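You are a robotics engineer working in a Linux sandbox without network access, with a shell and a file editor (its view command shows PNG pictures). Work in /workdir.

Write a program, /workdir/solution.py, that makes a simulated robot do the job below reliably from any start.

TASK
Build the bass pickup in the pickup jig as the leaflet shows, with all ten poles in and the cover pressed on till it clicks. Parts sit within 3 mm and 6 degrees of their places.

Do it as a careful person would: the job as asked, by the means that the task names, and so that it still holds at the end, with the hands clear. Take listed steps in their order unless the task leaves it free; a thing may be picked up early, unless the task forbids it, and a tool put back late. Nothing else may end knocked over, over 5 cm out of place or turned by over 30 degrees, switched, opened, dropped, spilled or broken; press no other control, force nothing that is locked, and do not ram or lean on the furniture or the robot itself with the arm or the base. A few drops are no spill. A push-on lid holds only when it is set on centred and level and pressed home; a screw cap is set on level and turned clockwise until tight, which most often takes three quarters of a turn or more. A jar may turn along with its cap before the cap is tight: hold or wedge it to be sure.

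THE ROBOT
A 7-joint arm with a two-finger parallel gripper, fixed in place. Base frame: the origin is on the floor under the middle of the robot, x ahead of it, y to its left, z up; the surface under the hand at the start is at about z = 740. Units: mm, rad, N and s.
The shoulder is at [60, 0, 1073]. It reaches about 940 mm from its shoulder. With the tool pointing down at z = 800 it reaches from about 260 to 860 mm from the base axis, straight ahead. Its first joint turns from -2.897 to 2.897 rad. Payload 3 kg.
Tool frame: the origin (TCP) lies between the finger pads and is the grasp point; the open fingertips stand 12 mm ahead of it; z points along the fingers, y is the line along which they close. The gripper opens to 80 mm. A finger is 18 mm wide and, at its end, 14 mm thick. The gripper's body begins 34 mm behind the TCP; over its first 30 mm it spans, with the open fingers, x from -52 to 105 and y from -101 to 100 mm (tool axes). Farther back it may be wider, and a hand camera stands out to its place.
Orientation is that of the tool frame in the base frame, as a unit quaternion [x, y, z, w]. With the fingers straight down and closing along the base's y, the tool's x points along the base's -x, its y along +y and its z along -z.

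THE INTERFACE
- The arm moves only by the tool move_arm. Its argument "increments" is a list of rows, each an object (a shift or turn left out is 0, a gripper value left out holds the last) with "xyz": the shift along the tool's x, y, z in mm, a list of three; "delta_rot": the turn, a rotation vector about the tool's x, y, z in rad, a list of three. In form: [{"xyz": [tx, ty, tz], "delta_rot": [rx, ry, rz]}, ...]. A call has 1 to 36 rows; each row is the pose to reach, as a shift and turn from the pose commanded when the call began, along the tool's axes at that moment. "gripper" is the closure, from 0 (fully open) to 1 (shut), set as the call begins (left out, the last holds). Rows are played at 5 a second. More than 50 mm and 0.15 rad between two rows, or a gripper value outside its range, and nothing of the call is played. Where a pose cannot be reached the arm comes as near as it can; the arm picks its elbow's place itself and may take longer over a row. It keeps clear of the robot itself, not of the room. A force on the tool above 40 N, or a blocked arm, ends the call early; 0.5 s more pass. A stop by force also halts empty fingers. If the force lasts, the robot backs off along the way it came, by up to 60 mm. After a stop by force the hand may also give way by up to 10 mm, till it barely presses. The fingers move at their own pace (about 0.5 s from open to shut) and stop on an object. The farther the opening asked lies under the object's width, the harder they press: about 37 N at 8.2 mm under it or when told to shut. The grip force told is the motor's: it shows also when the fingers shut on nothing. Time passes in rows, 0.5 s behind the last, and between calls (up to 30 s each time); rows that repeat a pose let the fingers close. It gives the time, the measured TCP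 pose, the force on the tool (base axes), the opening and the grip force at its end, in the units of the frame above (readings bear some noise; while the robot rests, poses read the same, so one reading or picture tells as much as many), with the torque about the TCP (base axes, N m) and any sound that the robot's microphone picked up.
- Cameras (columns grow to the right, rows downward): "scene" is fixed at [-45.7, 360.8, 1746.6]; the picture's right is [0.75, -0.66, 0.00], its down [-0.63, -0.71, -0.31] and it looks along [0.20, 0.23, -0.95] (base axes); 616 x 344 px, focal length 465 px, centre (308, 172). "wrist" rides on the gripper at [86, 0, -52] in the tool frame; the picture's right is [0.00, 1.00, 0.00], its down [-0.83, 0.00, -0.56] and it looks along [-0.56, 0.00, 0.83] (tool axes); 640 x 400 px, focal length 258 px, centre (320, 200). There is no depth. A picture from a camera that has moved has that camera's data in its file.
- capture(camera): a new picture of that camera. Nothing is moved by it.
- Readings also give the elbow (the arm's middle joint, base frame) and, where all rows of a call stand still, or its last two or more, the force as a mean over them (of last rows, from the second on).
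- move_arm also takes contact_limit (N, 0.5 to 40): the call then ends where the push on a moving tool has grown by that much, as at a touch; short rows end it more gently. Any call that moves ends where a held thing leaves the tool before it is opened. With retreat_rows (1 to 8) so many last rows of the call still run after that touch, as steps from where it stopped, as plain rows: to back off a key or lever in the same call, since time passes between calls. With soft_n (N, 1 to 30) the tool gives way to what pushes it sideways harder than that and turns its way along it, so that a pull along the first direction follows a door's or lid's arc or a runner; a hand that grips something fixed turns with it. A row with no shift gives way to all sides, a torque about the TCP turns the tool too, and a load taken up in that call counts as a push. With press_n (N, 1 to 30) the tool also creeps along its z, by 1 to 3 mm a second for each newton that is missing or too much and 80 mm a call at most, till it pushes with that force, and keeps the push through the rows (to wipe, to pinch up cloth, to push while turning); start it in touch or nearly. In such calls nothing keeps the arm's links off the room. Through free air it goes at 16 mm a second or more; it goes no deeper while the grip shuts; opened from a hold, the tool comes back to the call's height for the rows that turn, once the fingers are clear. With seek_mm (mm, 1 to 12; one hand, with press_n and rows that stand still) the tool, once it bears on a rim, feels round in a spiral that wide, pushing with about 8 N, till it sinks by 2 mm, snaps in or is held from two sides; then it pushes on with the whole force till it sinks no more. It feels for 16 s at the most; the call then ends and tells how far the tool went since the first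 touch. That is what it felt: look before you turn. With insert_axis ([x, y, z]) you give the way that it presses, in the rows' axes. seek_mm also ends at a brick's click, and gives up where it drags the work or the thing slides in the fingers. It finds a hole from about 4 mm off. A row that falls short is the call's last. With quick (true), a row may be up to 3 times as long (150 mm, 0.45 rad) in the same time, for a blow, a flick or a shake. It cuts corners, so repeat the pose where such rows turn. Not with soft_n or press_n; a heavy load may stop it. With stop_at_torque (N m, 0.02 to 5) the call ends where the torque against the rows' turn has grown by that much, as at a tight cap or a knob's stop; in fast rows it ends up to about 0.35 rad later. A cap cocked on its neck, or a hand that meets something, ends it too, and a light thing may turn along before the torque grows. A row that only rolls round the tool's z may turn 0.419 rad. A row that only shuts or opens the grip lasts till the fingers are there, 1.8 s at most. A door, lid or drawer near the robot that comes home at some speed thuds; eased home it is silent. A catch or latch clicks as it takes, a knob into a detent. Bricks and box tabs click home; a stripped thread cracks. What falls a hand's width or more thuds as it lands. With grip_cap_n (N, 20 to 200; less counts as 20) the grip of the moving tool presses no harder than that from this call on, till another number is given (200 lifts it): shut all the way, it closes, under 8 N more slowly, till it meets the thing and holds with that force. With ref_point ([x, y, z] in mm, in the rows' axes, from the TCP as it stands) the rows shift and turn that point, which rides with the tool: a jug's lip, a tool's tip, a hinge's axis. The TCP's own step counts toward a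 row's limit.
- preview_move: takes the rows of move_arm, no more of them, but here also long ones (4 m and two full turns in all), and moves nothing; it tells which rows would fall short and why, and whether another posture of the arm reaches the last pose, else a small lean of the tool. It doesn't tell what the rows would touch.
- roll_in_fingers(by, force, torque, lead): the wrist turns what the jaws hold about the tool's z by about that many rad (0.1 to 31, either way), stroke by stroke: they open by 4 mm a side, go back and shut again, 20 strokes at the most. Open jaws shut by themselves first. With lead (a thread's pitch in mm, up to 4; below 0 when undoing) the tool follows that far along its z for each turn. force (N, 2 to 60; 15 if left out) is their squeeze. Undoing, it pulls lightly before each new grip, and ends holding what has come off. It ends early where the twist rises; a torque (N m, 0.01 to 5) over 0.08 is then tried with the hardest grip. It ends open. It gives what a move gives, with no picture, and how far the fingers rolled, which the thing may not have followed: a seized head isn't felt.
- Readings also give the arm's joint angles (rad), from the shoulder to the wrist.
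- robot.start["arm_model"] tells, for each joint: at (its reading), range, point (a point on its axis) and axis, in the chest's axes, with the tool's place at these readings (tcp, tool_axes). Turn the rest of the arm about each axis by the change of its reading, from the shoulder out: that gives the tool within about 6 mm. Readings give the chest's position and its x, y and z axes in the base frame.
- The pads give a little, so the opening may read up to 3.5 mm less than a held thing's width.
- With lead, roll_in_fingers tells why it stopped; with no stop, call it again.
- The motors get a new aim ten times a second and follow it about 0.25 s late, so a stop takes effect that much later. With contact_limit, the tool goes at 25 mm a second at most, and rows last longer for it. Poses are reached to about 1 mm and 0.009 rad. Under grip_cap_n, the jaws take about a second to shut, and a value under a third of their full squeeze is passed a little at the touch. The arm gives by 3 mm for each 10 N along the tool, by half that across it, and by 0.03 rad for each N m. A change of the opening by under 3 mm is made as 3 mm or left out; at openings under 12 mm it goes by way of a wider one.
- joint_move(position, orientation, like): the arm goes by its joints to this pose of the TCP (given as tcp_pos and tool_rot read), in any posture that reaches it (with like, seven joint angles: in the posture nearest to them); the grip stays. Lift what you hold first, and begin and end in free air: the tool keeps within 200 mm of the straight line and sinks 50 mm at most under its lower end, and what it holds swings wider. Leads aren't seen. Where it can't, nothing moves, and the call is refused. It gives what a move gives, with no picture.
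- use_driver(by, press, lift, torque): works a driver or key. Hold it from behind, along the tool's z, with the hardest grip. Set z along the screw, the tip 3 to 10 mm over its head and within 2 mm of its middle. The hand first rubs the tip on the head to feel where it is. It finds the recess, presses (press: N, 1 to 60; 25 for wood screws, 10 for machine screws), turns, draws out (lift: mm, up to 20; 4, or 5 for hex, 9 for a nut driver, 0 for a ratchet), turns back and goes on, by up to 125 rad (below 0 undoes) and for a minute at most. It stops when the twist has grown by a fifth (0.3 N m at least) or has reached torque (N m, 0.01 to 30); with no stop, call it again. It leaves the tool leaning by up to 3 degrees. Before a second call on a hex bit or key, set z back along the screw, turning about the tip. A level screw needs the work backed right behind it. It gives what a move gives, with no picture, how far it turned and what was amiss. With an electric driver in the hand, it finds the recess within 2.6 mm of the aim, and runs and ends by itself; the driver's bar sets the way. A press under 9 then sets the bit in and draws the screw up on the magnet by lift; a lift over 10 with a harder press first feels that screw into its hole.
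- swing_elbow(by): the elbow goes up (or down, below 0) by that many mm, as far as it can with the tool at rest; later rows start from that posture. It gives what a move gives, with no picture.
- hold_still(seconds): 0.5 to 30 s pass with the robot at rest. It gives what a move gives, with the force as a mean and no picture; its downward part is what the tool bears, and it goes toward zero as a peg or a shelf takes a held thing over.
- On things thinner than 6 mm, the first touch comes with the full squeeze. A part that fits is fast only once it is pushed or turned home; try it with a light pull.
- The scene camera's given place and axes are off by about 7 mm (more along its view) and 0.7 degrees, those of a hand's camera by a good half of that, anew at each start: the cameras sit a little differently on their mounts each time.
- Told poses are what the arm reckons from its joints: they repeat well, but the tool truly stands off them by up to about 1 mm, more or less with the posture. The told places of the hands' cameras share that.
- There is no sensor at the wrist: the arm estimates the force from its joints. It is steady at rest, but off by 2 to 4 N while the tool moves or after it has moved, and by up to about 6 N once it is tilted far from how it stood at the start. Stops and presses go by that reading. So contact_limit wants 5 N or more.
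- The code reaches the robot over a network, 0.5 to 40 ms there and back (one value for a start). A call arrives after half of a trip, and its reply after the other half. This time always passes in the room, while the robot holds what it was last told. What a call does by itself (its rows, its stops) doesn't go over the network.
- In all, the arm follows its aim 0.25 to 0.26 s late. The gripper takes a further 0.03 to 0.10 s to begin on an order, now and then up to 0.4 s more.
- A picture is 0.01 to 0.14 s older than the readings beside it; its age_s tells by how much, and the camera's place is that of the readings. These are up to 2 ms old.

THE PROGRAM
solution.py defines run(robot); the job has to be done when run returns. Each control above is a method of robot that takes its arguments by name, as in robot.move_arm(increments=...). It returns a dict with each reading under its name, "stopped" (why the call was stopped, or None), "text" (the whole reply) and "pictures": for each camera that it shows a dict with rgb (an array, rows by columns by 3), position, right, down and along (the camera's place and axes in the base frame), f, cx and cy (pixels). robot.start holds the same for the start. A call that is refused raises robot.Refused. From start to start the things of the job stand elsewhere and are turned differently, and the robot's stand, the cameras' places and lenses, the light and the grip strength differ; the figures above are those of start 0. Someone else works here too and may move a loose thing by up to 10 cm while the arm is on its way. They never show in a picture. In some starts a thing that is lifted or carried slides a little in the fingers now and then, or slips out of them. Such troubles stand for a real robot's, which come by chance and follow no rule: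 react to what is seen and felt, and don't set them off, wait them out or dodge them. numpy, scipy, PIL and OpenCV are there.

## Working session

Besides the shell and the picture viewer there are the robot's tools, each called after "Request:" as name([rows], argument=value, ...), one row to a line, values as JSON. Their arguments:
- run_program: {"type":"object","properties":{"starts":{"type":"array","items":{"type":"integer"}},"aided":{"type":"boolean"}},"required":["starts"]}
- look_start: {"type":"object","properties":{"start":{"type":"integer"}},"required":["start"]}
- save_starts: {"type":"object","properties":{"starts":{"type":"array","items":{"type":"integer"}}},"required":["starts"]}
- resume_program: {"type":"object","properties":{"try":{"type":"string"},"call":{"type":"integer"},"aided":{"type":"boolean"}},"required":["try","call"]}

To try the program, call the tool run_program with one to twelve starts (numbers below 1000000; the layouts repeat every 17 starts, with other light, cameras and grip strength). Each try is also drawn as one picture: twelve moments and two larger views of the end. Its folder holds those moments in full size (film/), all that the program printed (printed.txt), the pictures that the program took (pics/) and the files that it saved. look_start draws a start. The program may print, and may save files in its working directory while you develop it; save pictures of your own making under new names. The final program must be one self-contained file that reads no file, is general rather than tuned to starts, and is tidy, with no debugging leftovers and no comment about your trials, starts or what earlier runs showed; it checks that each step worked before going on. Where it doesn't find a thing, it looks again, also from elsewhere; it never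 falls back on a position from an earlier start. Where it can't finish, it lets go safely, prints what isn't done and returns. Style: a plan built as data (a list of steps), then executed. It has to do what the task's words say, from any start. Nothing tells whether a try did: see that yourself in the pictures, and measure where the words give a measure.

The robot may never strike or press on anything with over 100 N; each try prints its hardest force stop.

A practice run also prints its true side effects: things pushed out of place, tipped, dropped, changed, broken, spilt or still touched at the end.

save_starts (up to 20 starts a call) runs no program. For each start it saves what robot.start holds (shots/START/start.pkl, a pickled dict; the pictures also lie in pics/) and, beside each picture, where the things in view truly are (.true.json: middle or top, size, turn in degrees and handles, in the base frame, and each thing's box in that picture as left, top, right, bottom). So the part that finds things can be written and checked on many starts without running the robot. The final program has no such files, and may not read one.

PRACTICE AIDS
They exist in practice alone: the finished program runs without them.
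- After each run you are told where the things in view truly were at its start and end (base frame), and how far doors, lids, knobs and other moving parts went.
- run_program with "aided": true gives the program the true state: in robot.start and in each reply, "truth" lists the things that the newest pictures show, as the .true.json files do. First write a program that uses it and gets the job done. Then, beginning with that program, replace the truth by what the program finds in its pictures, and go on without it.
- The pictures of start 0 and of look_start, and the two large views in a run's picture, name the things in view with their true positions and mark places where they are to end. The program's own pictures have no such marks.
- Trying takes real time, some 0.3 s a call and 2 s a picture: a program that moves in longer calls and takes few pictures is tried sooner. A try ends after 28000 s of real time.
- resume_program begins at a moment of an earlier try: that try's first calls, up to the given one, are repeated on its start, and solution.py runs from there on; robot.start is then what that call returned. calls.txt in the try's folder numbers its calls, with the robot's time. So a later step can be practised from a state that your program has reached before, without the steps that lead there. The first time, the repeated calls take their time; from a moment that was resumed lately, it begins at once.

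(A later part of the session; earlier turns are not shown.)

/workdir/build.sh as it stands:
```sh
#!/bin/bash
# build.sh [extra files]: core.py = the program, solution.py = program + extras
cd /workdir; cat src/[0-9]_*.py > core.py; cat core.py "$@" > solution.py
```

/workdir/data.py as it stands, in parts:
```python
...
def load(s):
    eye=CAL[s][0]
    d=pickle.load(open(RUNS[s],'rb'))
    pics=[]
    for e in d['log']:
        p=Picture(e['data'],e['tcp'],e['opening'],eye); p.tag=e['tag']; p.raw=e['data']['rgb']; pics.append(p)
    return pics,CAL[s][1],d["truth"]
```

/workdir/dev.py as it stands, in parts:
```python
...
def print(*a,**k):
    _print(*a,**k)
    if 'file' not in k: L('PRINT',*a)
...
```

View /workdir/runs/058_start198/film.png

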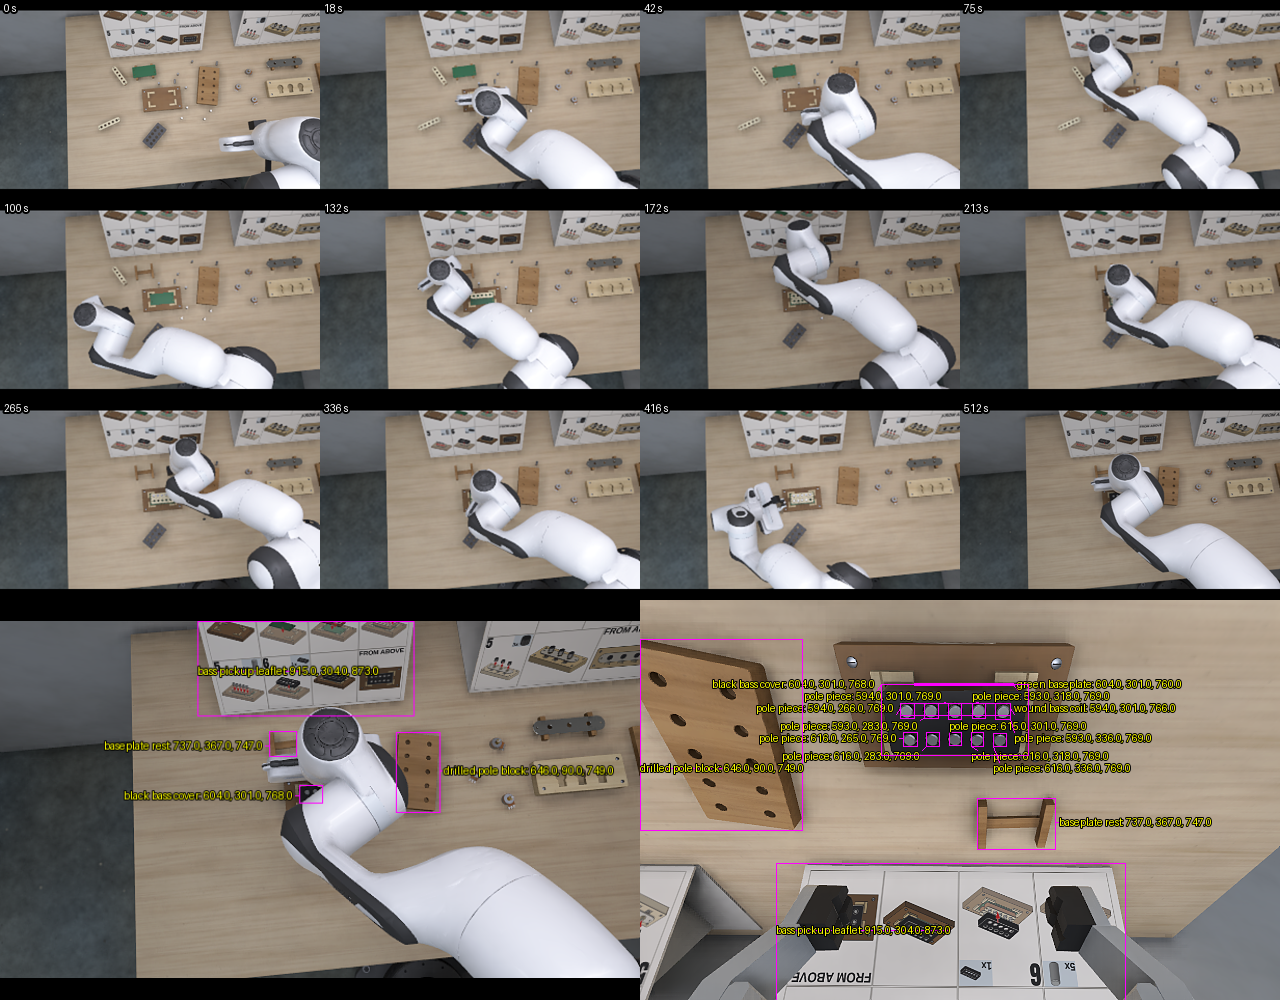

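```bash
cd /workdir && cat dev.py; cat lg.sh; ls runs/058_start195/pics | wc -l; ls runs/058_start195/pics | head -8; awk '{printf "%s:%s:%s ", $1,$2,substr($4,1,4)}' runs/058_start195/calls.txt | fold -w 220
```

```text
# ======== development wrapper (not part of the final program)
import pickle, time, traceback, sys
np.set_printoptions(precision=2, suppress=True, linewidth=170)
LOG=open('log.txt','w'); SHOTS=[]; STATE={'clock':0}
def L(*a): print(f"[{STATE['clock']:6.1f}]",*a,file=LOG,flush=True)
def desc(T):
    lean,yaw=lean_and_yaw(T)
    return f"{T[:3,3].round(1)} yaw{yaw:.0f} p{-np.degrees(np.arcsin(T[2,0])):.1f} r{np.degrees(np.arcsin(T[2,1])):.1f}"
def wrapm(cls,name,after):
    f=getattr(cls,name)
    def g(self,*a,**k):
        r=f(self,*a,**k)
        try: after(self,r,*a,**k)
        except Exception as e: L('logger',name,repr(e))
        return r
    setattr(cls,name,g)
_measure=measure
def measure(outlines,guess,pictures,spread,*a,**k):
    pose,share=_measure(outlines,guess,pictures,spread,*a,**k)
    who=sys._getframe(1).f_code.co_name
    if who in('<listcomp>','<lambda>','<dictcomp>'): who=sys._getframe(2).f_code.co_name
    if who=='<genexpr>': who=sys._getframe(2).f_code.co_name
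    if (len(pictures)==1 and who not in('pole_excess','look_again','count_poles')) or who in('confirm_part','look_at_holes'):
        d=inv(pictures[0].tool)[:3,:3]@(pose[:3,3]-guess[:3,3]); r=Rotation.from_matrix((inv(guess)@pose)[:3,:3]).as_rotvec(True)
        L(f"   {who} pic{getattr(pictures[0],'n',-1)} share {share:.2f} d(tool) {d} rot {r.round(1)} at {pose[:3,3].round(1)}")
    for p in pictures:
        if hasattr(p,'n'): SHOTS[p.n]['fits'].append((who,[(o.points,o.solid) for o in outlines],pose,share))
    return pose,share
def _look(self):
    r=self.robot.capture(camera="wrist"); data=r["pictures"]["wrist"]
    p=Picture(data,self.reading["tcp_pos"],self.opening,self.eye); p.n=len(SHOTS)
    SHOTS.append(dict(data=data,tcp=self.reading["tcp_pos"],opening=self.opening,eye=self.eye,truth=r.get('truth'),fits=[],who=sys._getframe(1).f_code.co_name))
    return p
Arm.look=_look
_play=Arm.play
def play(self,poses,**o):
    try: return _play(self,poses,**o)
    finally:
        r=self.reading; STATE['clock']=r['clock']; STATE['calls']=STATE.get('calls',0)+1
        STATE.setdefault('J',[]).append((r['clock'],*r['joint angles'],*r['tcp_pos']))
        extra=[l for l in r['text'].split('\n') if any(k in l for k in('heard','first touch','out of reach'))]
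        who=sys._getframe(1).f_code.co_name
        if r['stopped'] or extra or who in('press_cover','grip','feel_in','press_pole','arrive','ease_off'):
            L(f"   {who}: {desc(self.tool)} w{self.opening:.1f} F{np.array(r['ft_force'])} {(r['stopped'] or '')[:60]} {extra}")
Arm.play=play
wrapm(Arm,'lower',lambda s,r,t,*a,**k:L(f"   lower -> short {r:.1f} miss(tool) {(inv(t)@s.tool)[:3,3]} at {desc(s.tool)} Fz {s.reading['ft_force'][2]}"))
wrapm(Job,'choose',lambda s,r,o,c,what:L(f"  choose {what}: cost {r.cost:.1f} {desc(r.pose)} open {r.opening:.0f} makeshift {r.makeshift} swing {r.swing} strain {strain(r.pose):.1f}"))
wrapm(Job,'survey',lambda s,r,*a:L('  survey',[(t.shape.name[:5]+'L'*bool(lying(t.pose)),*t.pose[:3,3].round().astype(int).tolist()) for t in s.bench.loose]))
wrapm(Bench,'__init__',lambda s,r,j:L('  jig',j[:3,3],s.back))
def _la(s,r,t,p,*a):
    f=max([f for f in SHOTS[p.n]['fits'] if f[0]=='look_again'],key=lambda f:f[3])
    L(f"   look_again pic{p.n} share {f[3]:.2f} d(tool) {p.tool[:3,:3].T@(r-t.pose)[:3,3]} at {r[:3,3].round(1)} tilt {tilt(r):.0f}")
wrapm(Job,'look_again',_la)
wrapm(Bench,'has_colour',lambda s,r,sh,*a:r or L('   wrong colour',sh.name,a[0][:3,3]))
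wrapm(Job,'line_up',lambda s,r,seat:L(f"  lined up {desc(r[0])} drop {r[1]} grip {s.grip[:3,3]}"))
wrapm(Job,'count_poles',lambda s,r,p:L('  poles',''.join('x' if q in s.bench.built else '.' for q in POLE_SEATS)))
wrapm(Job,'pole_excess',lambda s,r,q,p:(r or (r is None and sys._getframe(2).f_code.co_name=='insert_pole')) and L('  PROUD',r,q.x,q.y,'pic',p.n))
def _fs(s,r,p):
    tr=SHOTS[p.n]['truth']; now=apply(p.tool@s.grip,[0,0,0 if s.held.shape is POLE else s.held.shape.height/2]); t=''
    if tr:
        ms=[np.array(x['centre'],float) for x in tr if 'centre' in x]; m=min(ms,key=lambda q:np.linalg.norm(q-now)); t=f'truth-est (tool) {p.tool[:3,:3].T@(m-now)}'
    L('   follow_slide grip',s.grip[:3,3],t)
wrapm(Job,'follow_slide',_fs)
wrapm(Arm,'untwist',lambda s,r,p:L('  UNTWIST',np.array(s.reading['joint angles']),s.reading['text'][:100].replace('\n',' ')))
_carry=carry_out
def carry_out(job,step):
    L('STEP',step.what,np.array(job.arm.reading['joint angles']).round(1)); STATE['job']=job; return _carry(job,step)
_print=print
def print(*a,**k):
    _print(*a,**k)
    if 'file' not in k: L('PRINT',*a)
_run=run
def run(robot):
    t=time.process_time()
    try: _run(robot)
    except Exception: L(traceback.format_exc()); raise
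    finally:
        L('cpu',time.process_time()-t,'pictures',len(SHOTS),'calls',STATE.get('calls'))
        np.save('joints.npy',np.array(STATE.get('J',[])))
        pickle.dump(SHOTS,open('shots.pkl','wb'))
#!/bin/bash
# lg.sh RUN FROM_REGEX NLINES [EXCLUDE]
sed -n "/$2/,\$p" runs/$1/log.txt | grep -v "${4:-zzzz}" | sed 's/miss(tool)//; s/d(tool)//; s/makeshift False swing 0//; s/  */ /g; s/rot \[-\?0\. -\?0\. -\?0\. \?\]//; s/stopped in row [0-9]*: //; s/the force on the tool changed by as much/touch/; s/\[ /[/g; s/strain 0.0//' | cut -c1-${W:-170} | head -$3
244
000_scene.json
000_scene.png
000_wrist.json
000_wrist.png
002_scene.json
002_scene.png
005_wrist.json
005_wrist.png
1:0.0:prev 2:0.0:capt 3:2.6:prev 4:4.5:move 5:4.5:capt 6:9.3:move 7:9.3:capt 8:13.7:move 9:13.7:capt 10:16.4:move 11:16.4:capt 12:21.1:move 13:21.2:capt 14:23.5:move 15:23.5:capt 16:27.2:move 17:27.2:capt 18:28.6:prev 19
:35.1:move 20:35.1:capt 21:35.1:prev 22:37.7:move 23:37.7:capt 24:37.7:prev 25:40.2:move 26:40.2:capt 27:40.2:prev 28:42.8:move 29:42.8:capt 30:42.8:prev 31:45.5:move 32:45.5:capt 33:45.5:prev 34:48.0:move 35:48.0:capt 3
6:48.1:prev 37:50.6:move 38:50.6:capt 39:50.6:prev 40:53.1:move 41:53.1:capt 42:66.4:prev 43:70.9:move 44:70.9:capt 45:75.1:move 46:77.0:move 47:77.0:capt 48:78.3:move 49:78.3:prev 50:81.1:move 51:81.1:capt 52:84.0:move 
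53:85.3:move 54:86.9:move 55:92.0:move 56:92.0:capt 57:94.3:move 58:94.3:capt 59:94.6:prev 60:97.3:move 61:97.3:capt 62:101.5:move 63:103.4:move 64:103.4:capt 65:104.7:move 66:104.7:prev 67:108.1:move 68:108.1:capt 69:11
1.3:move 70:112.5:move 71:114.0:move 72:119.1:move 73:119.1:capt 74:121.5:move 75:121.5:capt 76:121.7:prev 77:124.4:move 78:124.4:capt 79:128.6:move 80:130.5:move 81:130.5:capt 82:131.9:move 83:131.9:prev 84:134.3:move 8
5:135.6:move 86:137.1:move 87:141.7:move 88:141.7:capt 89:144.2:move 90:144.2:capt 91:144.3:prev 92:147.4:move 93:147.4:capt 94:147.4:prev 95:150.0:move 96:150.0:capt 97:150.0:prev 98:152.5:move 99:152.5:capt 100:152.5:p
rev 101:155.1:move 102:155.1:capt 103:155.1:prev 104:157.8:move 105:157.8:capt 106:157.8:prev 107:160.4:move 108:160.4:capt 109:160.4:prev 110:162.9:move 111:162.9:capt 112:162.9:prev 113:165.5:move 114:165.5:capt 115:17
7.7:prev 116:182.8:move 117:182.8:capt 118:186.8:move 119:188.7:move 120:190.0:move 121:190.8:prev 122:192.9:move 123:195.7:move 124:197.0:move 125:198.9:move 126:199.0:prev 127:199.0:prev 128:201.1:move 129:201.1:capt 1
30:205.3:move 131:207.2:move 132:207.2:capt 133:208.5:move 134:208.5:prev 135:211.3:move 136:211.3:capt 137:214.2:move 138:214.9:move 139:216.1:move 140:217.6:move 141:222.9:move 142:222.9:capt 143:225.4:move 144:225.4:c
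apt 145:226.0:prev 146:228.5:move 147:228.5:capt 148:232.7:move 149:234.6:move 150:234.6:capt 151:235.9:move 152:236.1:prev 153:238.2:move 154:238.2:capt 155:241.3:move 156:242.7:move 157:244.2:move 158:244.2:capt 159:24
4.3:prev 160:246.7:move 161:246.7:capt 162:250.8:move 163:252.7:move 164:252.8:capt 165:254.1:move 166:254.3:prev 167:256.2:move 168:257.5:move 169:259.0:move 170:262.8:move 171:262.8:capt 172:265.3:move 173:265.3:capt 1
74:265.6:prev 175:268.8:move 176:268.8:capt 177:268.8:prev 178:271.3:move 179:271.3:capt 180:271.3:prev 181:273.9:move 182:273.9:capt 183:273.9:prev 184:276.4:move 185:276.4:capt 186:276.4:prev 187:279.2:move 188:279.2:c
apt 189:279.2:prev 190:281.7:move 191:281.7:capt 192:281.8:prev 193:284.3:move 194:284.3:capt 195:284.3:prev 196:286.8:move 197:286.8:capt 198:295.9:prev 199:299.2:move 200:299.2:capt 201:303.3:move 202:305.2:move 203:30
5.2:capt 204:306.6:move 205:306.8:prev 206:310.8:move 207:310.8:capt 208:314.0:move 209:315.3:move 210:316.8:move 211:316.8:capt 212:317.2:prev 213:321.0:move 214:321.0:capt 215:325.2:move 216:327.1:move 217:327.1:capt 2
18:328.4:move 219:328.6:prev 220:332.4:move 221:332.4:capt 222:335.8:move 223:337.1:move 224:338.6:move 225:338.6:capt 226:339.0:prev 227:342.1:move 228:342.1:capt 229:346.3:move 230:348.2:move 231:348.2:capt 232:349.6:m
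ove 233:349.8:prev 234:352.9:move 235:353.0:capt 236:356.1:move 237:357.2:move 238:358.7:move 239:358.7:capt 240:359.1:prev 241:363.5:move 242:363.5:capt 243:367.6:move 244:369.6:move 245:369.6:capt 246:370.9:move 247:37
1.2:prev 248:375.3:move 249:375.3:capt 250:378.5:move 251:379.8:move 252:381.3:move 253:381.3:capt 254:381.8:prev 255:385.7:move 256:385.7:capt 257:389.9:move 258:391.8:move 259:391.8:capt 260:393.1:move 261:393.4:prev 2
62:395.5:move 263:396.9:move 264:398.4:move 265:401.3:move 266:401.3:capt 267:404.1:move 268:404.1:capt 269:404.3:prev 270:407.5:move 271:407.5:capt 272:407.5:prev 273:410.0:move 274:410.0:capt 275:410.1:prev 276:412.6:m
ove 277:412.6:capt 278:412.6:prev 279:415.1:move 280:415.1:capt 281:415.1:prev 282:417.9:move 283:417.9:capt 284:417.9:prev 285:420.4:move 286:420.4:capt 287:420.4:prev 288:423.0:move 289:423.0:capt 290:423.0:prev 291:42
5.5:move 292:425.5:capt 293:435.5:prev 294:440.1:move 295:440.1:capt 296:444.3:move 297:446.2:move 298:446.2:capt 299:447.5:move 300:447.8:prev 301:451.3:move 302:451.3:capt 303:454.5:move 304:455.8:move 305:457.3:move 3
06:457.3:capt 307:458.0:prev 308:461.7:move 309:461.7:capt 310:465.9:move 311:466.8:move 312:466.8:capt 313:468.2:move 314:468.5:prev 315:472.4:move 316:472.4:capt 317:475.7:move 318:477.0:move 319:478.5:move 320:478.6:c
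apt 321:479.1:prev 322:482.3:move 323:482.3:capt 324:486.4:move 325:488.4:move 326:488.4:capt 327:489.7:move 328:490.1:prev 329:493.9:move 330:493.9:capt 331:497.1:move 332:498.2:move 333:499.7:move 334:499.7:capt 335:50
0.3:prev 336:504.0:move 337:504.0:capt 338:504.4:prev 339:510.4:move 340:514.5:move 341:516.4:move 342:517.7:move 343:518.7:prev 344:526.3:move 345:529.0:move 346:530.3:move 347:532.0:move 348:532.1:prev 349:535.6:move 3
50:535.6:capt 351:539.8:move 352:541.7:move 353:541.7:capt 354:543.1:move 355:543.5:prev 356:546.7:move 357:546.7:capt 358:549.8:move 359:551.4:move 360:552.9:move 361:552.9:capt 362:553.2:prev 363:556.1:move 364:556.1:c
apt 365:556.5:prev 366:561.2:move 367:565.3:move 368:567.2:move 369:568.6:move 370:569.2:prev 371:572.7:move 372:575.4:move 373:576.8:move 374:578.5:move 375:578.5:prev 376:581.4:move 377:581.4:capt 378:581.7:prev 379:58
4.6:move 380:588.7:move 381:590.6:move 382:592.0:move 383:592.5:prev 384:599.1:move 385:601.8:move 386:603.1:move 387:605.0:move 388:605.2:prev 389:607.9:move 390:607.9:capt 391:612.1:move 392:614.0:move 393:614.0:capt 3
94:615.3:move 395:615.7:prev 396:618.1:move 397:618.1:capt 398:621.2:move 399:622.4:move 400:623.9:move 401:623.9:capt 402:628.0:move 403:628.0:capt 404:630.4:move 405:630.4:capt 406:630.8:prev 407:635.4:move 408:635.4:c
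apt 409:639.5:move 410:641.5:move 411:641.5:capt 412:642.8:move 413:642.8:prev 414:646.5:move 415:646.5:capt 416:650.8:move 417:652.1:move 418:653.6:move 419:658.6:move 420:658.6:capt 421:660.9:move 422:660.9:capt 423:66
1.0:prev 424:665.3:move 425:667.8:move 426:668.8:move 427:669.7:move 428:670.6:move 429:671.5:move 430:672.4:move 431:673.3:move 432:675.1:move 433:680.0:move 434:680.0:capt 435:682.6:move 436:682.6:capt 437:683.9:move 
```

View /workdir/runs/058_start195/film.png

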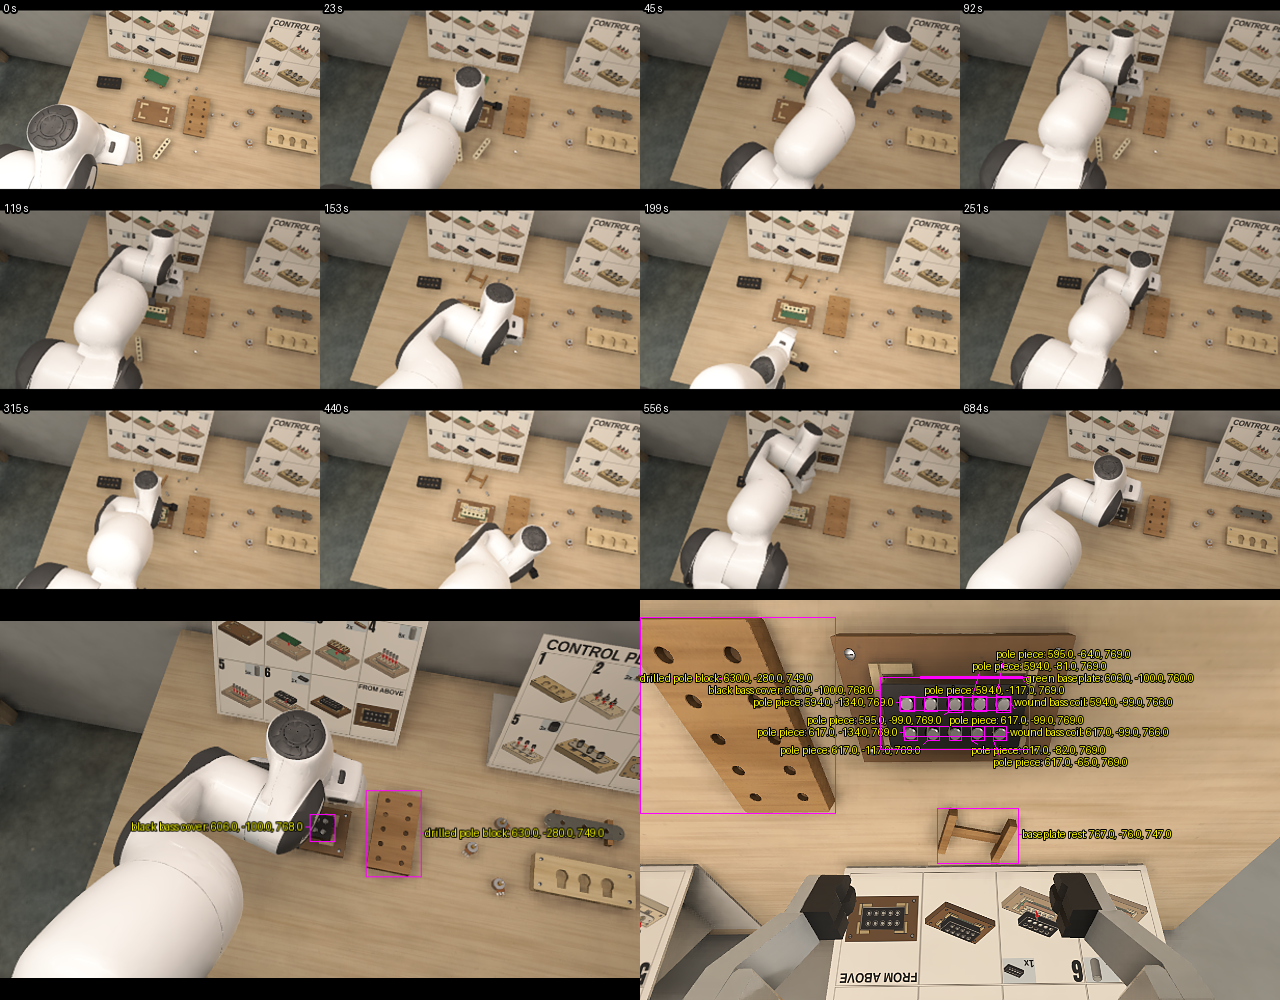

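```bash
cd /workdir && python3 - <<'E'
import cv2, numpy as np, json
ims=[cv2.imread(f'runs/058_start195/pics/{n}_wrist.png') for n in (309,312)]
for n in (309,312): print({k:(np.round(v,2).tolist() if isinstance(v,list) else v) for k,v in json.load(open(f'runs/058_start195/pics/{n}_wrist.json')).items()})
cv2.imwrite('tmp/a.png',np.hstack(ims))
E
cat resume2.py; cat src/6_plan.py
```

```text
# ======== development only: begin with plate and coils in
def _stock(job):
    job.bench.built[PLATE_SEAT]=Thing(PLATE,job.seat_pose(PLATE_SEAT))
    for s in COIL_SEATS: job.bench.built[s]=Thing(COIL,job.seat_pose(s))
    job.take_stock()
    L('maybe',[(p.pose[:3,3].round().tolist(),lying(p.pose)) for p in job.bench.maybe_poles])
PLAN[3]=Step('stock',_stock)
PLAN[0]=Step('up',lambda job:job.arm.go(raised(job.arm.aim,100)))
def _jig(job):
    job.bench=Bench(shift(605,300,740)@turn('z',-90))
PLAN[1]=Step('jig',_jig)
ATTEMPTS=4
# ---------------------------------------------------------------------------- choosing how to hold

# An option is a tool pose with the fingers' opening there. For a grasp, width is what the fingers
# close on; a makeshift one only serves to move the thing to a better place, and swing is the change
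# of pitch that brings a lying pole upright.
Option = namedtuple("Option", "cost pose opening width makeshift swing", defaults=(0, False, 0))
SHALLOW = 3.8


def fingers_at(pose, opening):
    return apply(pose, np.vstack(on_both_fingers(FINGER_POINTS, opening)))


def tips_at(point, yaw, pitch, roll, offset=0.0):
    """The tool pose that puts the point between the fingers' ends, offset mm towards the camera."""
    return hand_pose(point, yaw, pitch, roll) @ shift(-offset, 0, -TIP)


def above(pose, opening, level):
    """The pose, raised if need be so that no fingertip is under a level."""
    return raised(pose, max(0, level - fingers_at(pose, opening)[:, 2].min()))


def part_grasps(thing, depth, level):
    """Grasps across a part, with the fingertips depth mm under its top or, second best, less."""
    width, height = 2 * thing.shape.half[1], thing.shape.height
    leans = product((0, 8, -8, 16, -16, 26, -26), (0, 3, -3, 7, -7, 12, -12, 18, -18))
    for (pitch, roll), flip, along in product(leans, (0, 180), (0, -10, 10, -22, 22, -34, 34)):
        makeshift = abs(roll) > 3 or abs(along) > 10 or abs(pitch) > (16 if depth > SHALLOW else 0)
        for sink, extra in ((max(depth, 8) if makeshift else depth, 0), (min(SHALLOW, height - 0.9), 1.5)):
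            slant = width / 2 * abs(np.sin(np.radians(roll)))
            wanted = thing.pose @ tips_at((along, 0, height - sink - slant), flip, pitch, roll)
            pose = above(wanted, width, level + 0.8)
            if sink + PAD * abs(np.sin(np.radians(pitch))) - (pose - wanted)[2, 3] > 1.5:
                cost = abs(pitch) / 12 + abs(roll) / 3 + abs(along) / 12 + 2 * makeshift + extra
                yield Option(cost, pose, width + 14, width, makeshift)
                yield Option(cost + 0.6, pose, width + 7, width, makeshift)


@cache
def round_grasps():
    """Grasps by the upper end of a pole that stands with its centre at the origin."""
    choices = product(range(0, 360, 6), (0, 8, 16, 24), (0, -3, 3, -5.2, 5.2, -6.5, 6.5), (20, 15))
    return [Option(pitch / 12 + (offset / 4) ** 2 + (opening < 20) * 0.5, tips_at((0, 0, 2.5), yaw, pitch, 0, offset),
                   opening, 2 * POLE_RADIUS, abs(offset) > 6) for yaw, pitch, offset, opening in choices]


def standing_grasps(thing):
    place = shift(*thing.pose[:3, 3])
    return [option._replace(pose=place @ option.pose) for option in round_grasps()]


def swinging_grasps(thing):
    """Slanted grasps of a lying pole that leave its foot free, so that it can be swung upright."""
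    middle, axis = thing.pose[:3, 3], heading(thing.pose[:, 2])
    pitches = ((28, 3), (22, 3.5), (16, 4.5), (-45, 3.5), (-38, 4.5))
    for flip, roll, opening, (pitch, cost) in product((0, 180), (0, 5, -5, 10, -10), (22, 15), pitches):
        pose = hand_pose((0, 0, 0), axis + flip, pitch, roll)
        corners = apply(pose, [(-PAD, 0, TIP), (PAD, 0, TIP)])
        to_foot = apply(turn("z", axis + flip), [np.sign(pitch), 0, 0])
        pose = shift(*(middle + to_foot * (POLE_LENGTH / 2 - 2.5 - (corners @ to_foot).max()))) @ pose
        cost += abs(roll) / 5 + (opening < 20) * 0.5
        yield Option(cost, low_on(pose, thing), opening, 2 * POLE_RADIUS, True, -90 * np.sign(pitch))


def freeing_grasps(thing):
    """Grasps of a lying pole, across or by its ends, that only serve to get it out of a tight place."""
    middle, axis = thing.pose[:3, 3], heading(thing.pose[:, 2])
    centre_line = apply(thing.pose, [(0, 0, z) for z in np.linspace(-POLE_LENGTH / 2, POLE_LENGTH / 2, 7)])

    def between_pads(pose, slack):
        x, _, z = apply(inv(pose), centre_line).T
        return (np.abs(x) < PAD) & (z < TIP + slack)

    slants = [(0, 0), (12, 0), (24, 0), (0, 5), (0, -5), (0, 10), (0, -10), (12, 10), (12, -10)]
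    offsets = (0, -2, 2, -4.5, 4.5, -6.5, 6.5, -7.5, 7.5)
    for yaw, (pitch, roll), offset, lift in product((axis, axis + 180), slants, offsets, (0, 2.5, 5)):
        cost = 9 + pitch / 12 + abs(roll) / 5 + abs(offset) / 2 + lift
        pose = low_on(tips_at(middle, yaw + 90, pitch, roll, offset), thing, lift)
        if between_pads(pose, 1.5).all():
            yield from (Option(cost + 1, pose, opening, POLE_LENGTH, True) for opening in (33, 26))
        for skew in (0, 12, -12, 24, -24):
            spot = middle + apply(turn("z", yaw), [offset, 0, 0])
            pose = low_on(tips_at(spot, yaw + skew, pitch, roll, offset), thing, lift)
            if between_pads(pose, -0.5).sum() > 1:
                yield from (Option(cost + abs(skew) / 6, pose, opening, 2 * POLE_RADIUS, True)
                            for opening in (22, 15 + abs(skew) / 5))


def low_on(pose, pole, lift=0.0):
    """The pose at the height where the fingertips just clear what a pole lies on, or by lift mm more."""
    return raised(pose, pole.pose[2, 3] - POLE_RADIUS + 0.8 + lift - fingers_at(pose, 12)[:, 2].min())


def tightness(bench, option, without=()):
    """A cost for coming near things with the hand; infinite if it would touch."""
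    hand = apply(option.pose, HAND_POINTS)
    fingers = bench.clearance(fingers_at(option.pose, option.opening), without)
    if fingers < 0.7:
        return np.inf
    body = min(bench.clearance(hand), 2 * (hand[:, 2].min() - bench.level))
    return max(3 / fingers - 0.4, 0) + max(12 / body - 0.6, 0) if body > 6 else np.inf


def ranked(options, further_cost):
    """The options that can be had, the cheapest first; further costs are reckoned only as needed."""
    queue = [(option.cost, index, False, option) for index, option in enumerate(options)]
    heapq.heapify(queue)
    while queue:
        cost, index, complete, option = heapq.heappop(queue)
        if complete:
            yield option._replace(cost=cost)
        elif (effort := strain(option.pose)) < 1 and (more := further_cost(option)) < np.inf:
            heapq.heappush(queue, (cost + 2 * effort + more, index, True, option))

[ WARN:0@0.015] global loadsave.cpp:275 findDecoder imread_('runs/058_start195/pics/309_wrist.png'): can't open/read file: check file path/integrity
[ WARN:0@0.015] global loadsave.cpp:275 findDecoder imread_('runs/058_start195/pics/312_wrist.png'): can't open/read file: check file path/integrity
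Traceback (most recent call last):
  File "<stdin>", line 3, in <module>
FileNotFoundError: [Errno 2] No such file or directory: 'runs/058_start195/pics/309_wrist.json'
```

View /workdir/tmp/a.png

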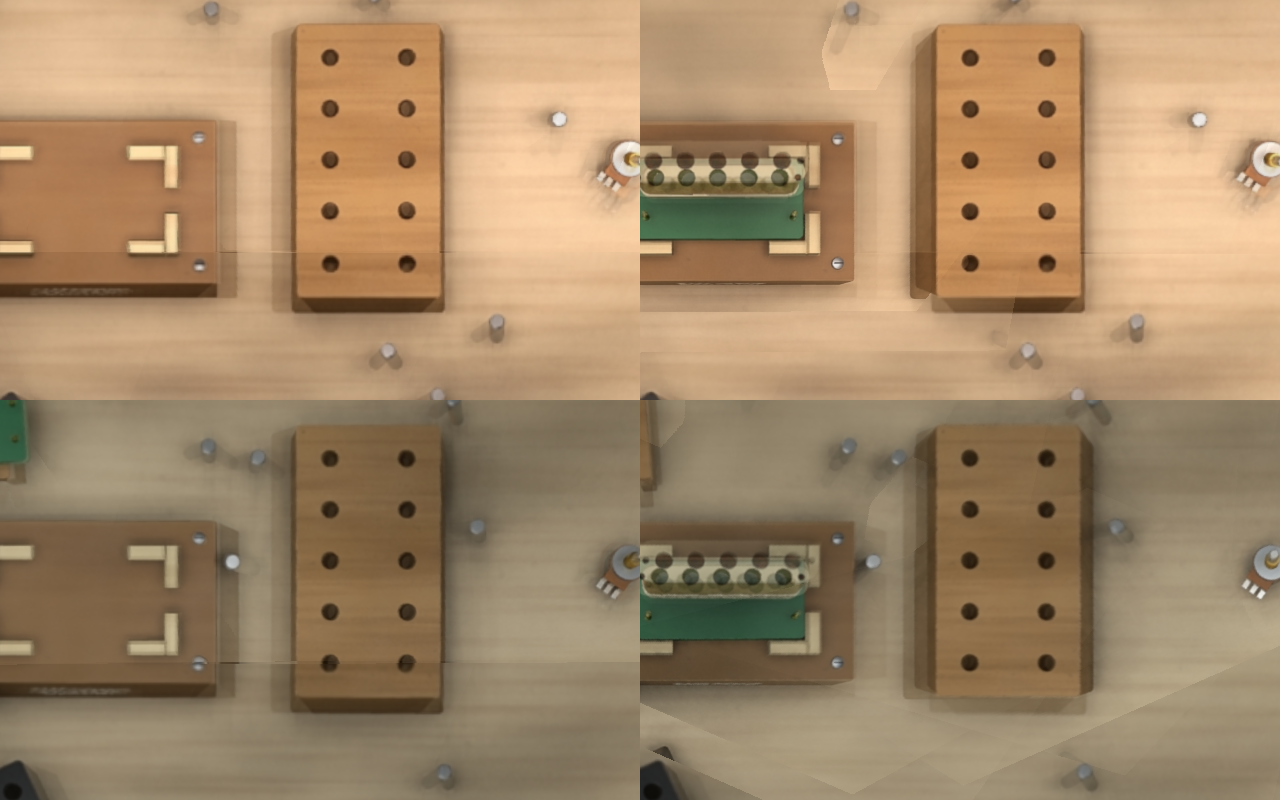

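```bash
cd /workdir && ls runs/058_start195/pics | grep png | tr '\n' ' '; grep -c capture runs/058_start195/calls.txt; cat > tmp/probe.py <<'E'
import numpy as np
def run(robot):
    r=robot.start
    print({k:v for k,v in r.items() if k in('stopped','text','tcp_pos','ft_force','grip_width')})
    import pickle
    pickle.dump(robot.capture(camera='wrist')['pictures'],open('p.pkl','wb'))
E
```

```text
000_scene.png 000_wrist.png 002_scene.png 005_wrist.png 008_wrist.png 010_wrist.png 013_wrist.png 015_wrist.png 018_wrist.png 020_wrist.png 025_wrist.png 028_wrist.png 032_wrist.png 035_wrist.png 039_wrist.png 042_wrist.png 046_wrist.png 049_wrist.png 053_wrist.png 057_wrist.png 062_wrist.png 069_wrist.png 071_wrist.png 075_wrist.png 079_wrist.png 083_wrist.png 090_wrist.png 092_wrist.png 095_wrist.png 099_wrist.png 107_wrist.png 110_wrist.png 113_wrist.png 116_wrist.png 120_wrist.png 123_wrist.png 126_wrist.png 129_wrist.png 133_wrist.png 136_wrist.png 140_wrist.png 154_wrist.png 157_wrist.png 162_wrist.png 169_wrist.png 171_wrist.png 174_wrist.png 177_wrist.png 182_wrist.png 186_wrist.png 189_wrist.png 193_wrist.png 200_wrist.png 203_wrist.png 206_wrist.png 209_wrist.png 212_wrist.png 215_wrist.png 218_wrist.png 222_wrist.png 225_wrist.png 228_wrist.png 232_wrist.png 235_wrist.png 239_wrist.png 244_wrist.png 247_wrist.png 250_wrist.png 255_wrist.png 259_wrist.png 262_wrist.png 265_wrist.png 270_wrist.png 274_wrist.png 277_wrist.png 280_wrist.png 285_wrist.png 289_wrist.png 292_wrist.png 295_wrist.png 303_wrist.png 305_wrist.png 308_wrist.png 311_wrist.png 314_wrist.png 317_wrist.png 321_wrist.png 324_wrist.png 327_wrist.png 330_wrist.png 334_wrist.png 337_wrist.png 341_wrist.png 345_wrist.png 348_wrist.png 352_wrist.png 356_wrist.png 360_wrist.png 363_wrist.png 366_wrist.png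 371_wrist.png 375_wrist.png 378_wrist.png 392_wrist.png 395_wrist.png 399_wrist.png 403_wrist.png 407_wrist.png 420_wrist.png 434_wrist.png 437_wrist.png 441_wrist.png 446_wrist.png 448_wrist.png 450_wrist.png 453_wrist.png 456_wrist.png 460_wrist.png 466_wrist.png 468_wrist.png 480_wrist.png 482_wrist.png 120
```

```bash
cd /workdir && cp tmp/probe.py solution.py && python3 - <<'E'
import cv2, numpy as np, json,glob
calls=[int(l.split()[0]) for l in open('runs/058_start195/calls.txt') if 'capture' in l]
pics=sorted(glob.glob('runs/058_start195/pics/*.png'))[2:]
m=dict(zip(calls,pics)); print(m[309],m[312],m[316])
ims=[cv2.imread(m[n]) for n in (309,312)]
for n in (309,312): print({k:(np.round(v,2).tolist() if isinstance(v,list) else v) for k,v in json.load(open(m[n].replace('.png','.json'))).items()})
cv2.imwrite('tmp/a.png',np.hstack(ims))
E
```

```text
runs/058_start195/pics/348_wrist.png runs/058_start195/pics/352_wrist.png runs/058_start195/pics/356_wrist.png
{'position': [647.6, -255.6, 862.8], 'right': [1.0, 0.0, -0.0], 'down': [0.0, -0.82, 0.57], 'along': [-0.0, -0.57, -0.82], 'f': 257.5, 'cx': 320.0, 'cy': 200.0, 'age_s': 0.038}
{'position': [647.5, -255.4, 818.7], 'right': [1.0, 0.0, 0.0], 'down': [-0.0, -0.83, 0.56], 'along': [0.0, -0.56, -0.83], 'f': 257.5, 'cx': 320.0, 'cy': 200.0, 'age_s': 0.02}
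```

View /workdir/tmp/a.png

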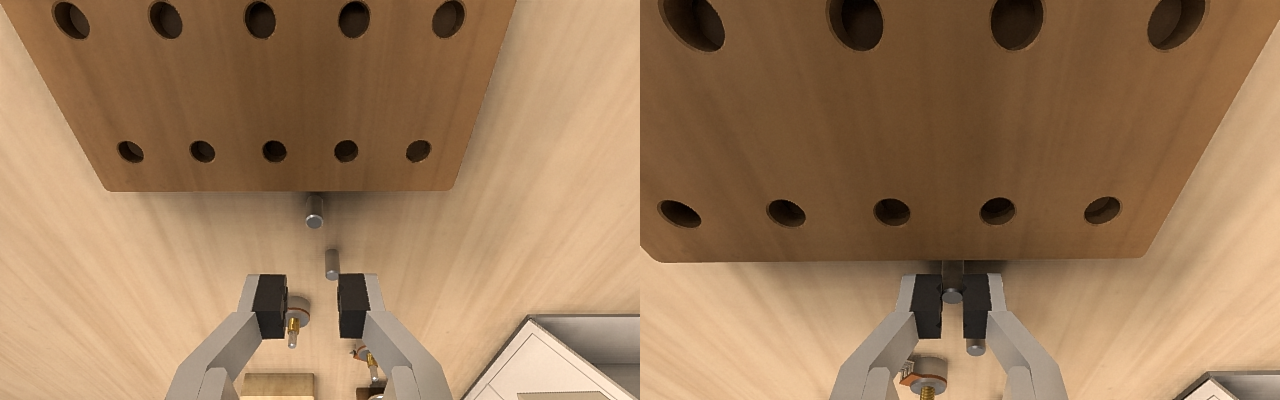

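Request:
resume_program(try="058_start195", call=311)

```text
start 195: the program ran to its end; ended at 467 s after 1 calls; force stops 1, the hardest at 40 N; side effects: bp pole is still touched; picture: runs/059_start195/film.png
truly, at the start (base frame, mm): green baseplate middle [767.0, -76.0, 758.0], turned -105.0 degrees; wound bass coil middle [467.0, -161.0, 747.0], turned -26.0 degrees; wound bass coil middle [447.0, -72.0, 747.0], turned -161.0 degrees; pole piece middle [774.0, -177.0, 750.0], turned -73.0 degrees; pole piece middle [719.0, -170.0, 750.0], turned 1.0 degrees; pole piece middle [515.0, 49.0, 750.0], turned -162.0 degrees; pole piece middle [785.0, 32.0, 750.0], turned 166.0 degrees; pole piece middle [647.0, -343.0, 750.0], turned 36.0 degrees; pole piece middle [793.0, -211.0, 750.0], turned 131.0 degrees; pole piece middle [667.0, -41.0, 750.0], turned 81.0 degrees; pole piece middle [658.0, -386.0, 750.0], turned -159.0 degrees; pole piece middle [482.0, -296.0, 750.0], turned -28.0 degrees; pole piece middle [752.0, -259.0, 750.0], turned -72.0 degrees; black bass cover middle [703.0, 124.0, 749.0], turned -84.0 degrees
truly, at the end (base frame, mm): pole piece middle [692.0, -12.0, 745.0], turned 125.0 degrees; pole piece middle [647.0, -343.0, 750.0], turned 40.0 degrees; pole piece middle [658.0, -386.0, 750.0], turned -159.0 degrees; black bass cover middle [703.0, 124.0, 749.0], turned -84.0 degrees; drilled pole block middle [630.0, -280.0, 749.0], turned -90.0 degrees; control pot middle [626.0, -442.0, 757.0], turned -125.0 degrees; control pot middle [693.0, -504.0, 757.0], turned -30.0 degrees; control pot middle [560.0, -506.0, 757.0], turned -70.0 degrees; baseplate rest middle [767.0, -76.0, 747.0], turned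 -105.0 degrees; control plate middle [720.0, -670.0, 755.0], turned -90.0 degrees; plate rest middle [720.0, -670.0, 747.0], turned -90.0 degrees; bass pickup leaflet middle [927.0, -45.0, 873.0], turned -90.0 degrees; control plate leaflet middle [919.0, -670.0, 873.0], turned -90.0 degrees
{'stopped': 'stopped in row 2: the force on the tool passed its limit at 40 N (the readings are from after the stop); the commanded pose is now the measured one', 'text': "clock: 466.8\ntcp_pos: [647.7, -342.4, 766.4]\ntool_rot: [0.706, 0.708, 0.0, 0.003]\nft_force: [0.0, 0.6, 1.4]\nmean force: [1.55, -1.25, 2.6]\nwrist_torque: [0.01, 0.07, 0.02]\ngrip_width: 8.1\ngrip_force: 28.3\njoint angles: [-0.162, 0.897, -0.415, 1.623, 0.494, 0.723, 0.756]\nelbow: [345.0, -80.1, 1210.9]\njoints allow a turn about the tool's z of: [1.571, -5.061]\nchest position: [-0.1, 0.1, 1073.0]\nchest axes: [[1.0, 0.0, 0.0], [0.0, 1.0, 0.0], [0.0, 0.0, 1.0]]\nstops so far: 1, the hardest at 40 N\nstopped in row 2: the force on the tool passed its limit at 40 N (the readings are from after the stop); the commanded pose is now the measured one", 'tcp_pos': [647.7, -342.4, 766.4], 'ft_force': [0.0, 0.6, 1.4], 'grip_width': 8.1}
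```

```bash
cd /workdir && ./build.sh && cmp solution.py final_058.py && awk '{printf "%s:%s:%s ", $1,$2,substr($4,1,1)}' runs/058_start196/calls.txt | fold -w 220 | sed -n 4,14p; cat > tmp/pp.py <<'E'
import cv2, numpy as np, json,glob,sys
run=sys.argv[1]
calls=[int(l.split()[0]) for l in open(f'runs/{run}/calls.txt') if 'capture' in l]
pics=sorted(glob.glob(f'runs/{run}/pics/*.png'))[2:]
m=dict(zip(calls,pics))
a,b=int(sys.argv[2]),int(sys.argv[3])
ims=[]
for n in [c for c in calls if a<=c<=b][:12]:
    im=cv2.imread(m[n]); im=cv2.resize(im,(640,400))[60:360,110:530].copy(); cv2.putText(im,str(n),(5,25),0,0.8,(0,0,255),2); ims.append(im)
while len(ims)%3: ims.append(ims[0]*0)
cv2.imwrite('tmp/a.png',np.vstack([np.hstack(ims[i:i+3]) for i in range(0,len(ims),3)]))
E
```

```text
16.0:p 68:119.1:m 69:119.1:c 70:122.2:m 71:123.5:m 72:125.0:m 73:130.0:m 74:130.0:c 75:132.5:m 76:132.5:c 77:132.8:p 78:136.7:m 79:136.7:c 80:140.9:m 81:143.2:m 82:143.2:c 83:144.5:m 84:144.5:p 85:148.7:m 86:148.7:c 87:1
51.8:m 88:153.1:m 89:154.6:m 90:159.8:m 91:159.8:c 92:162.1:m 93:162.1:c 94:162.4:p 95:166.3:m 96:166.3:c 97:170.4:m 98:172.8:m 99:172.8:c 100:174.1:m 101:174.1:p 102:178.2:m 103:178.2:c 104:181.2:m 105:181.9:m 106:183.0
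:m 107:184.5:m 108:189.8:m 109:189.8:c 110:192.4:m 111:192.4:c 112:194.1:p 113:197.9:m 114:197.9:c 115:202.0:m 116:204.1:m 117:204.1:c 118:205.5:m 119:205.7:p 120:208.0:m 121:208.0:c 122:210.6:m 123:211.5:m 124:214.0:m 1
25:214.9:m 126:217.1:m 127:218.0:m 128:220.3:m 129:221.2:m 130:223.6:m 131:224.6:m 132:227.3:m 133:228.3:m 134:229.4:m 135:230.5:m 136:233.1:m 137:234.0:m 138:236.9:m 139:238.7:m 140:240.2:m 141:240.2:c 142:242.9:m 143:2
42.9:c 144:245.5:m 145:245.5:c 146:246.9:m 147:249.4:m 148:249.4:c 149:251.9:m 150:252.0:c 151:252.3:p 152:255.4:m 153:255.4:c 154:255.4:p 155:257.9:m 156:257.9:c 157:258.0:p 158:260.5:m 159:260.5:c 160:260.5:p 161:263.1
:m 162:263.1:c 163:263.1:p 164:265.8:m 165:265.8:c 166:265.8:p 167:268.3:m 168:268.4:c 169:268.4:p 170:270.9:m 171:270.9:c 172:270.9:p 173:273.4:m 174:273.5:c 175:284.7:p 176:290.3:m 177:290.3:c 178:294.4:m 179:296.5:m 1
80:296.6:c 181:297.9:m 182:298.1:p 183:300.8:m 184:300.8:c 185:302.4:m 186:303.1:p 187:306.0:m 188:308.7:m 189:310.3:m 190:312.2:m 191:318.3:m 192:318.4:c 193:320.9:m 194:320.9:c 195:321.2:p 196:324.3:m 197:324.3:c 198:3
24.3:p 199:326.7:m 200:326.7:c 201:326.7:p 202:329.2:m 203:329.2:c 204:329.2:p 205:331.8:m 206:331.8:c 207:331.8:p 208:334.5:m 209:334.5:c 210:334.6:p 211:337.5:m 212:337.5:c 213:337.5:p 214:340.6:m 215:340.6:c 216:340.7
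:p 217:343.4:m 218:343.4:c 219:357.0:m 220:360.4:m 221:362.9:m 222:364.4:m 223:365.5:m 224:367.2:m 225:370.5:m 226:370.5:c 227:372.9:m 228:372.9:c 229:374.7:p 230:379.3:m 231:379.3:c 232:383.4:m 233:385.5:m 234:385.5:c 2
35:386.9:m 236:387.2:p 237:390.2:m 238:390.2:c 239:393.3:m 240:394.6:m 241:396.1:m 242:396.2:c 243:398.1:p 244:400.5:m 245:400.5:c 246:404.6:m 247:406.7:m 248:406.7:c 249:408.1:m 250:408.3:p 251:411.1:m 252:411.1:c 253:4
14.3:m 254:415.4:m 255:416.9:m 256:416.9:c 257:418.9:p 258:421.6:m 259:421.7:c 260:425.8:m 261:427.9:m 262:427.9:c 263:429.3:m 264:429.5:p 265:433.2:m 266:433.2:c 267:436.3:m 268:437.6:m 269:439.2:m 270:439.2:c 271:441.5
```

```bash
cd /workdir && cmp solution.py final_058.py && echo same && python3 tmp/pp.py 058_start196 111 184
```

```text
same
```

```bash
cd /workdir && python3 - <<'E'
import cv2, numpy as np, glob
run='058_start196'
calls=[int(l.split()[0]) for l in open(f'runs/{run}/calls.txt') if 'capture' in l]
m=dict(zip(calls,sorted(glob.glob(f'runs/{run}/pics/*.png'))[2:]))
ims=[]
for n in (117,121,141,143,145,184,194,226,238):
    im=cv2.resize(cv2.imread(m[n]),(640,400))[60:360,110:530].copy(); cv2.putText(im,str(n),(5,25),0,0.8,(0,0,255),2); ims.append(im)
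cv2.imwrite('tmp/b.png',np.vstack([np.hstack(ims[i:i+3]) for i in range(0,9,3)]))
E
```

```text
(no output)
```

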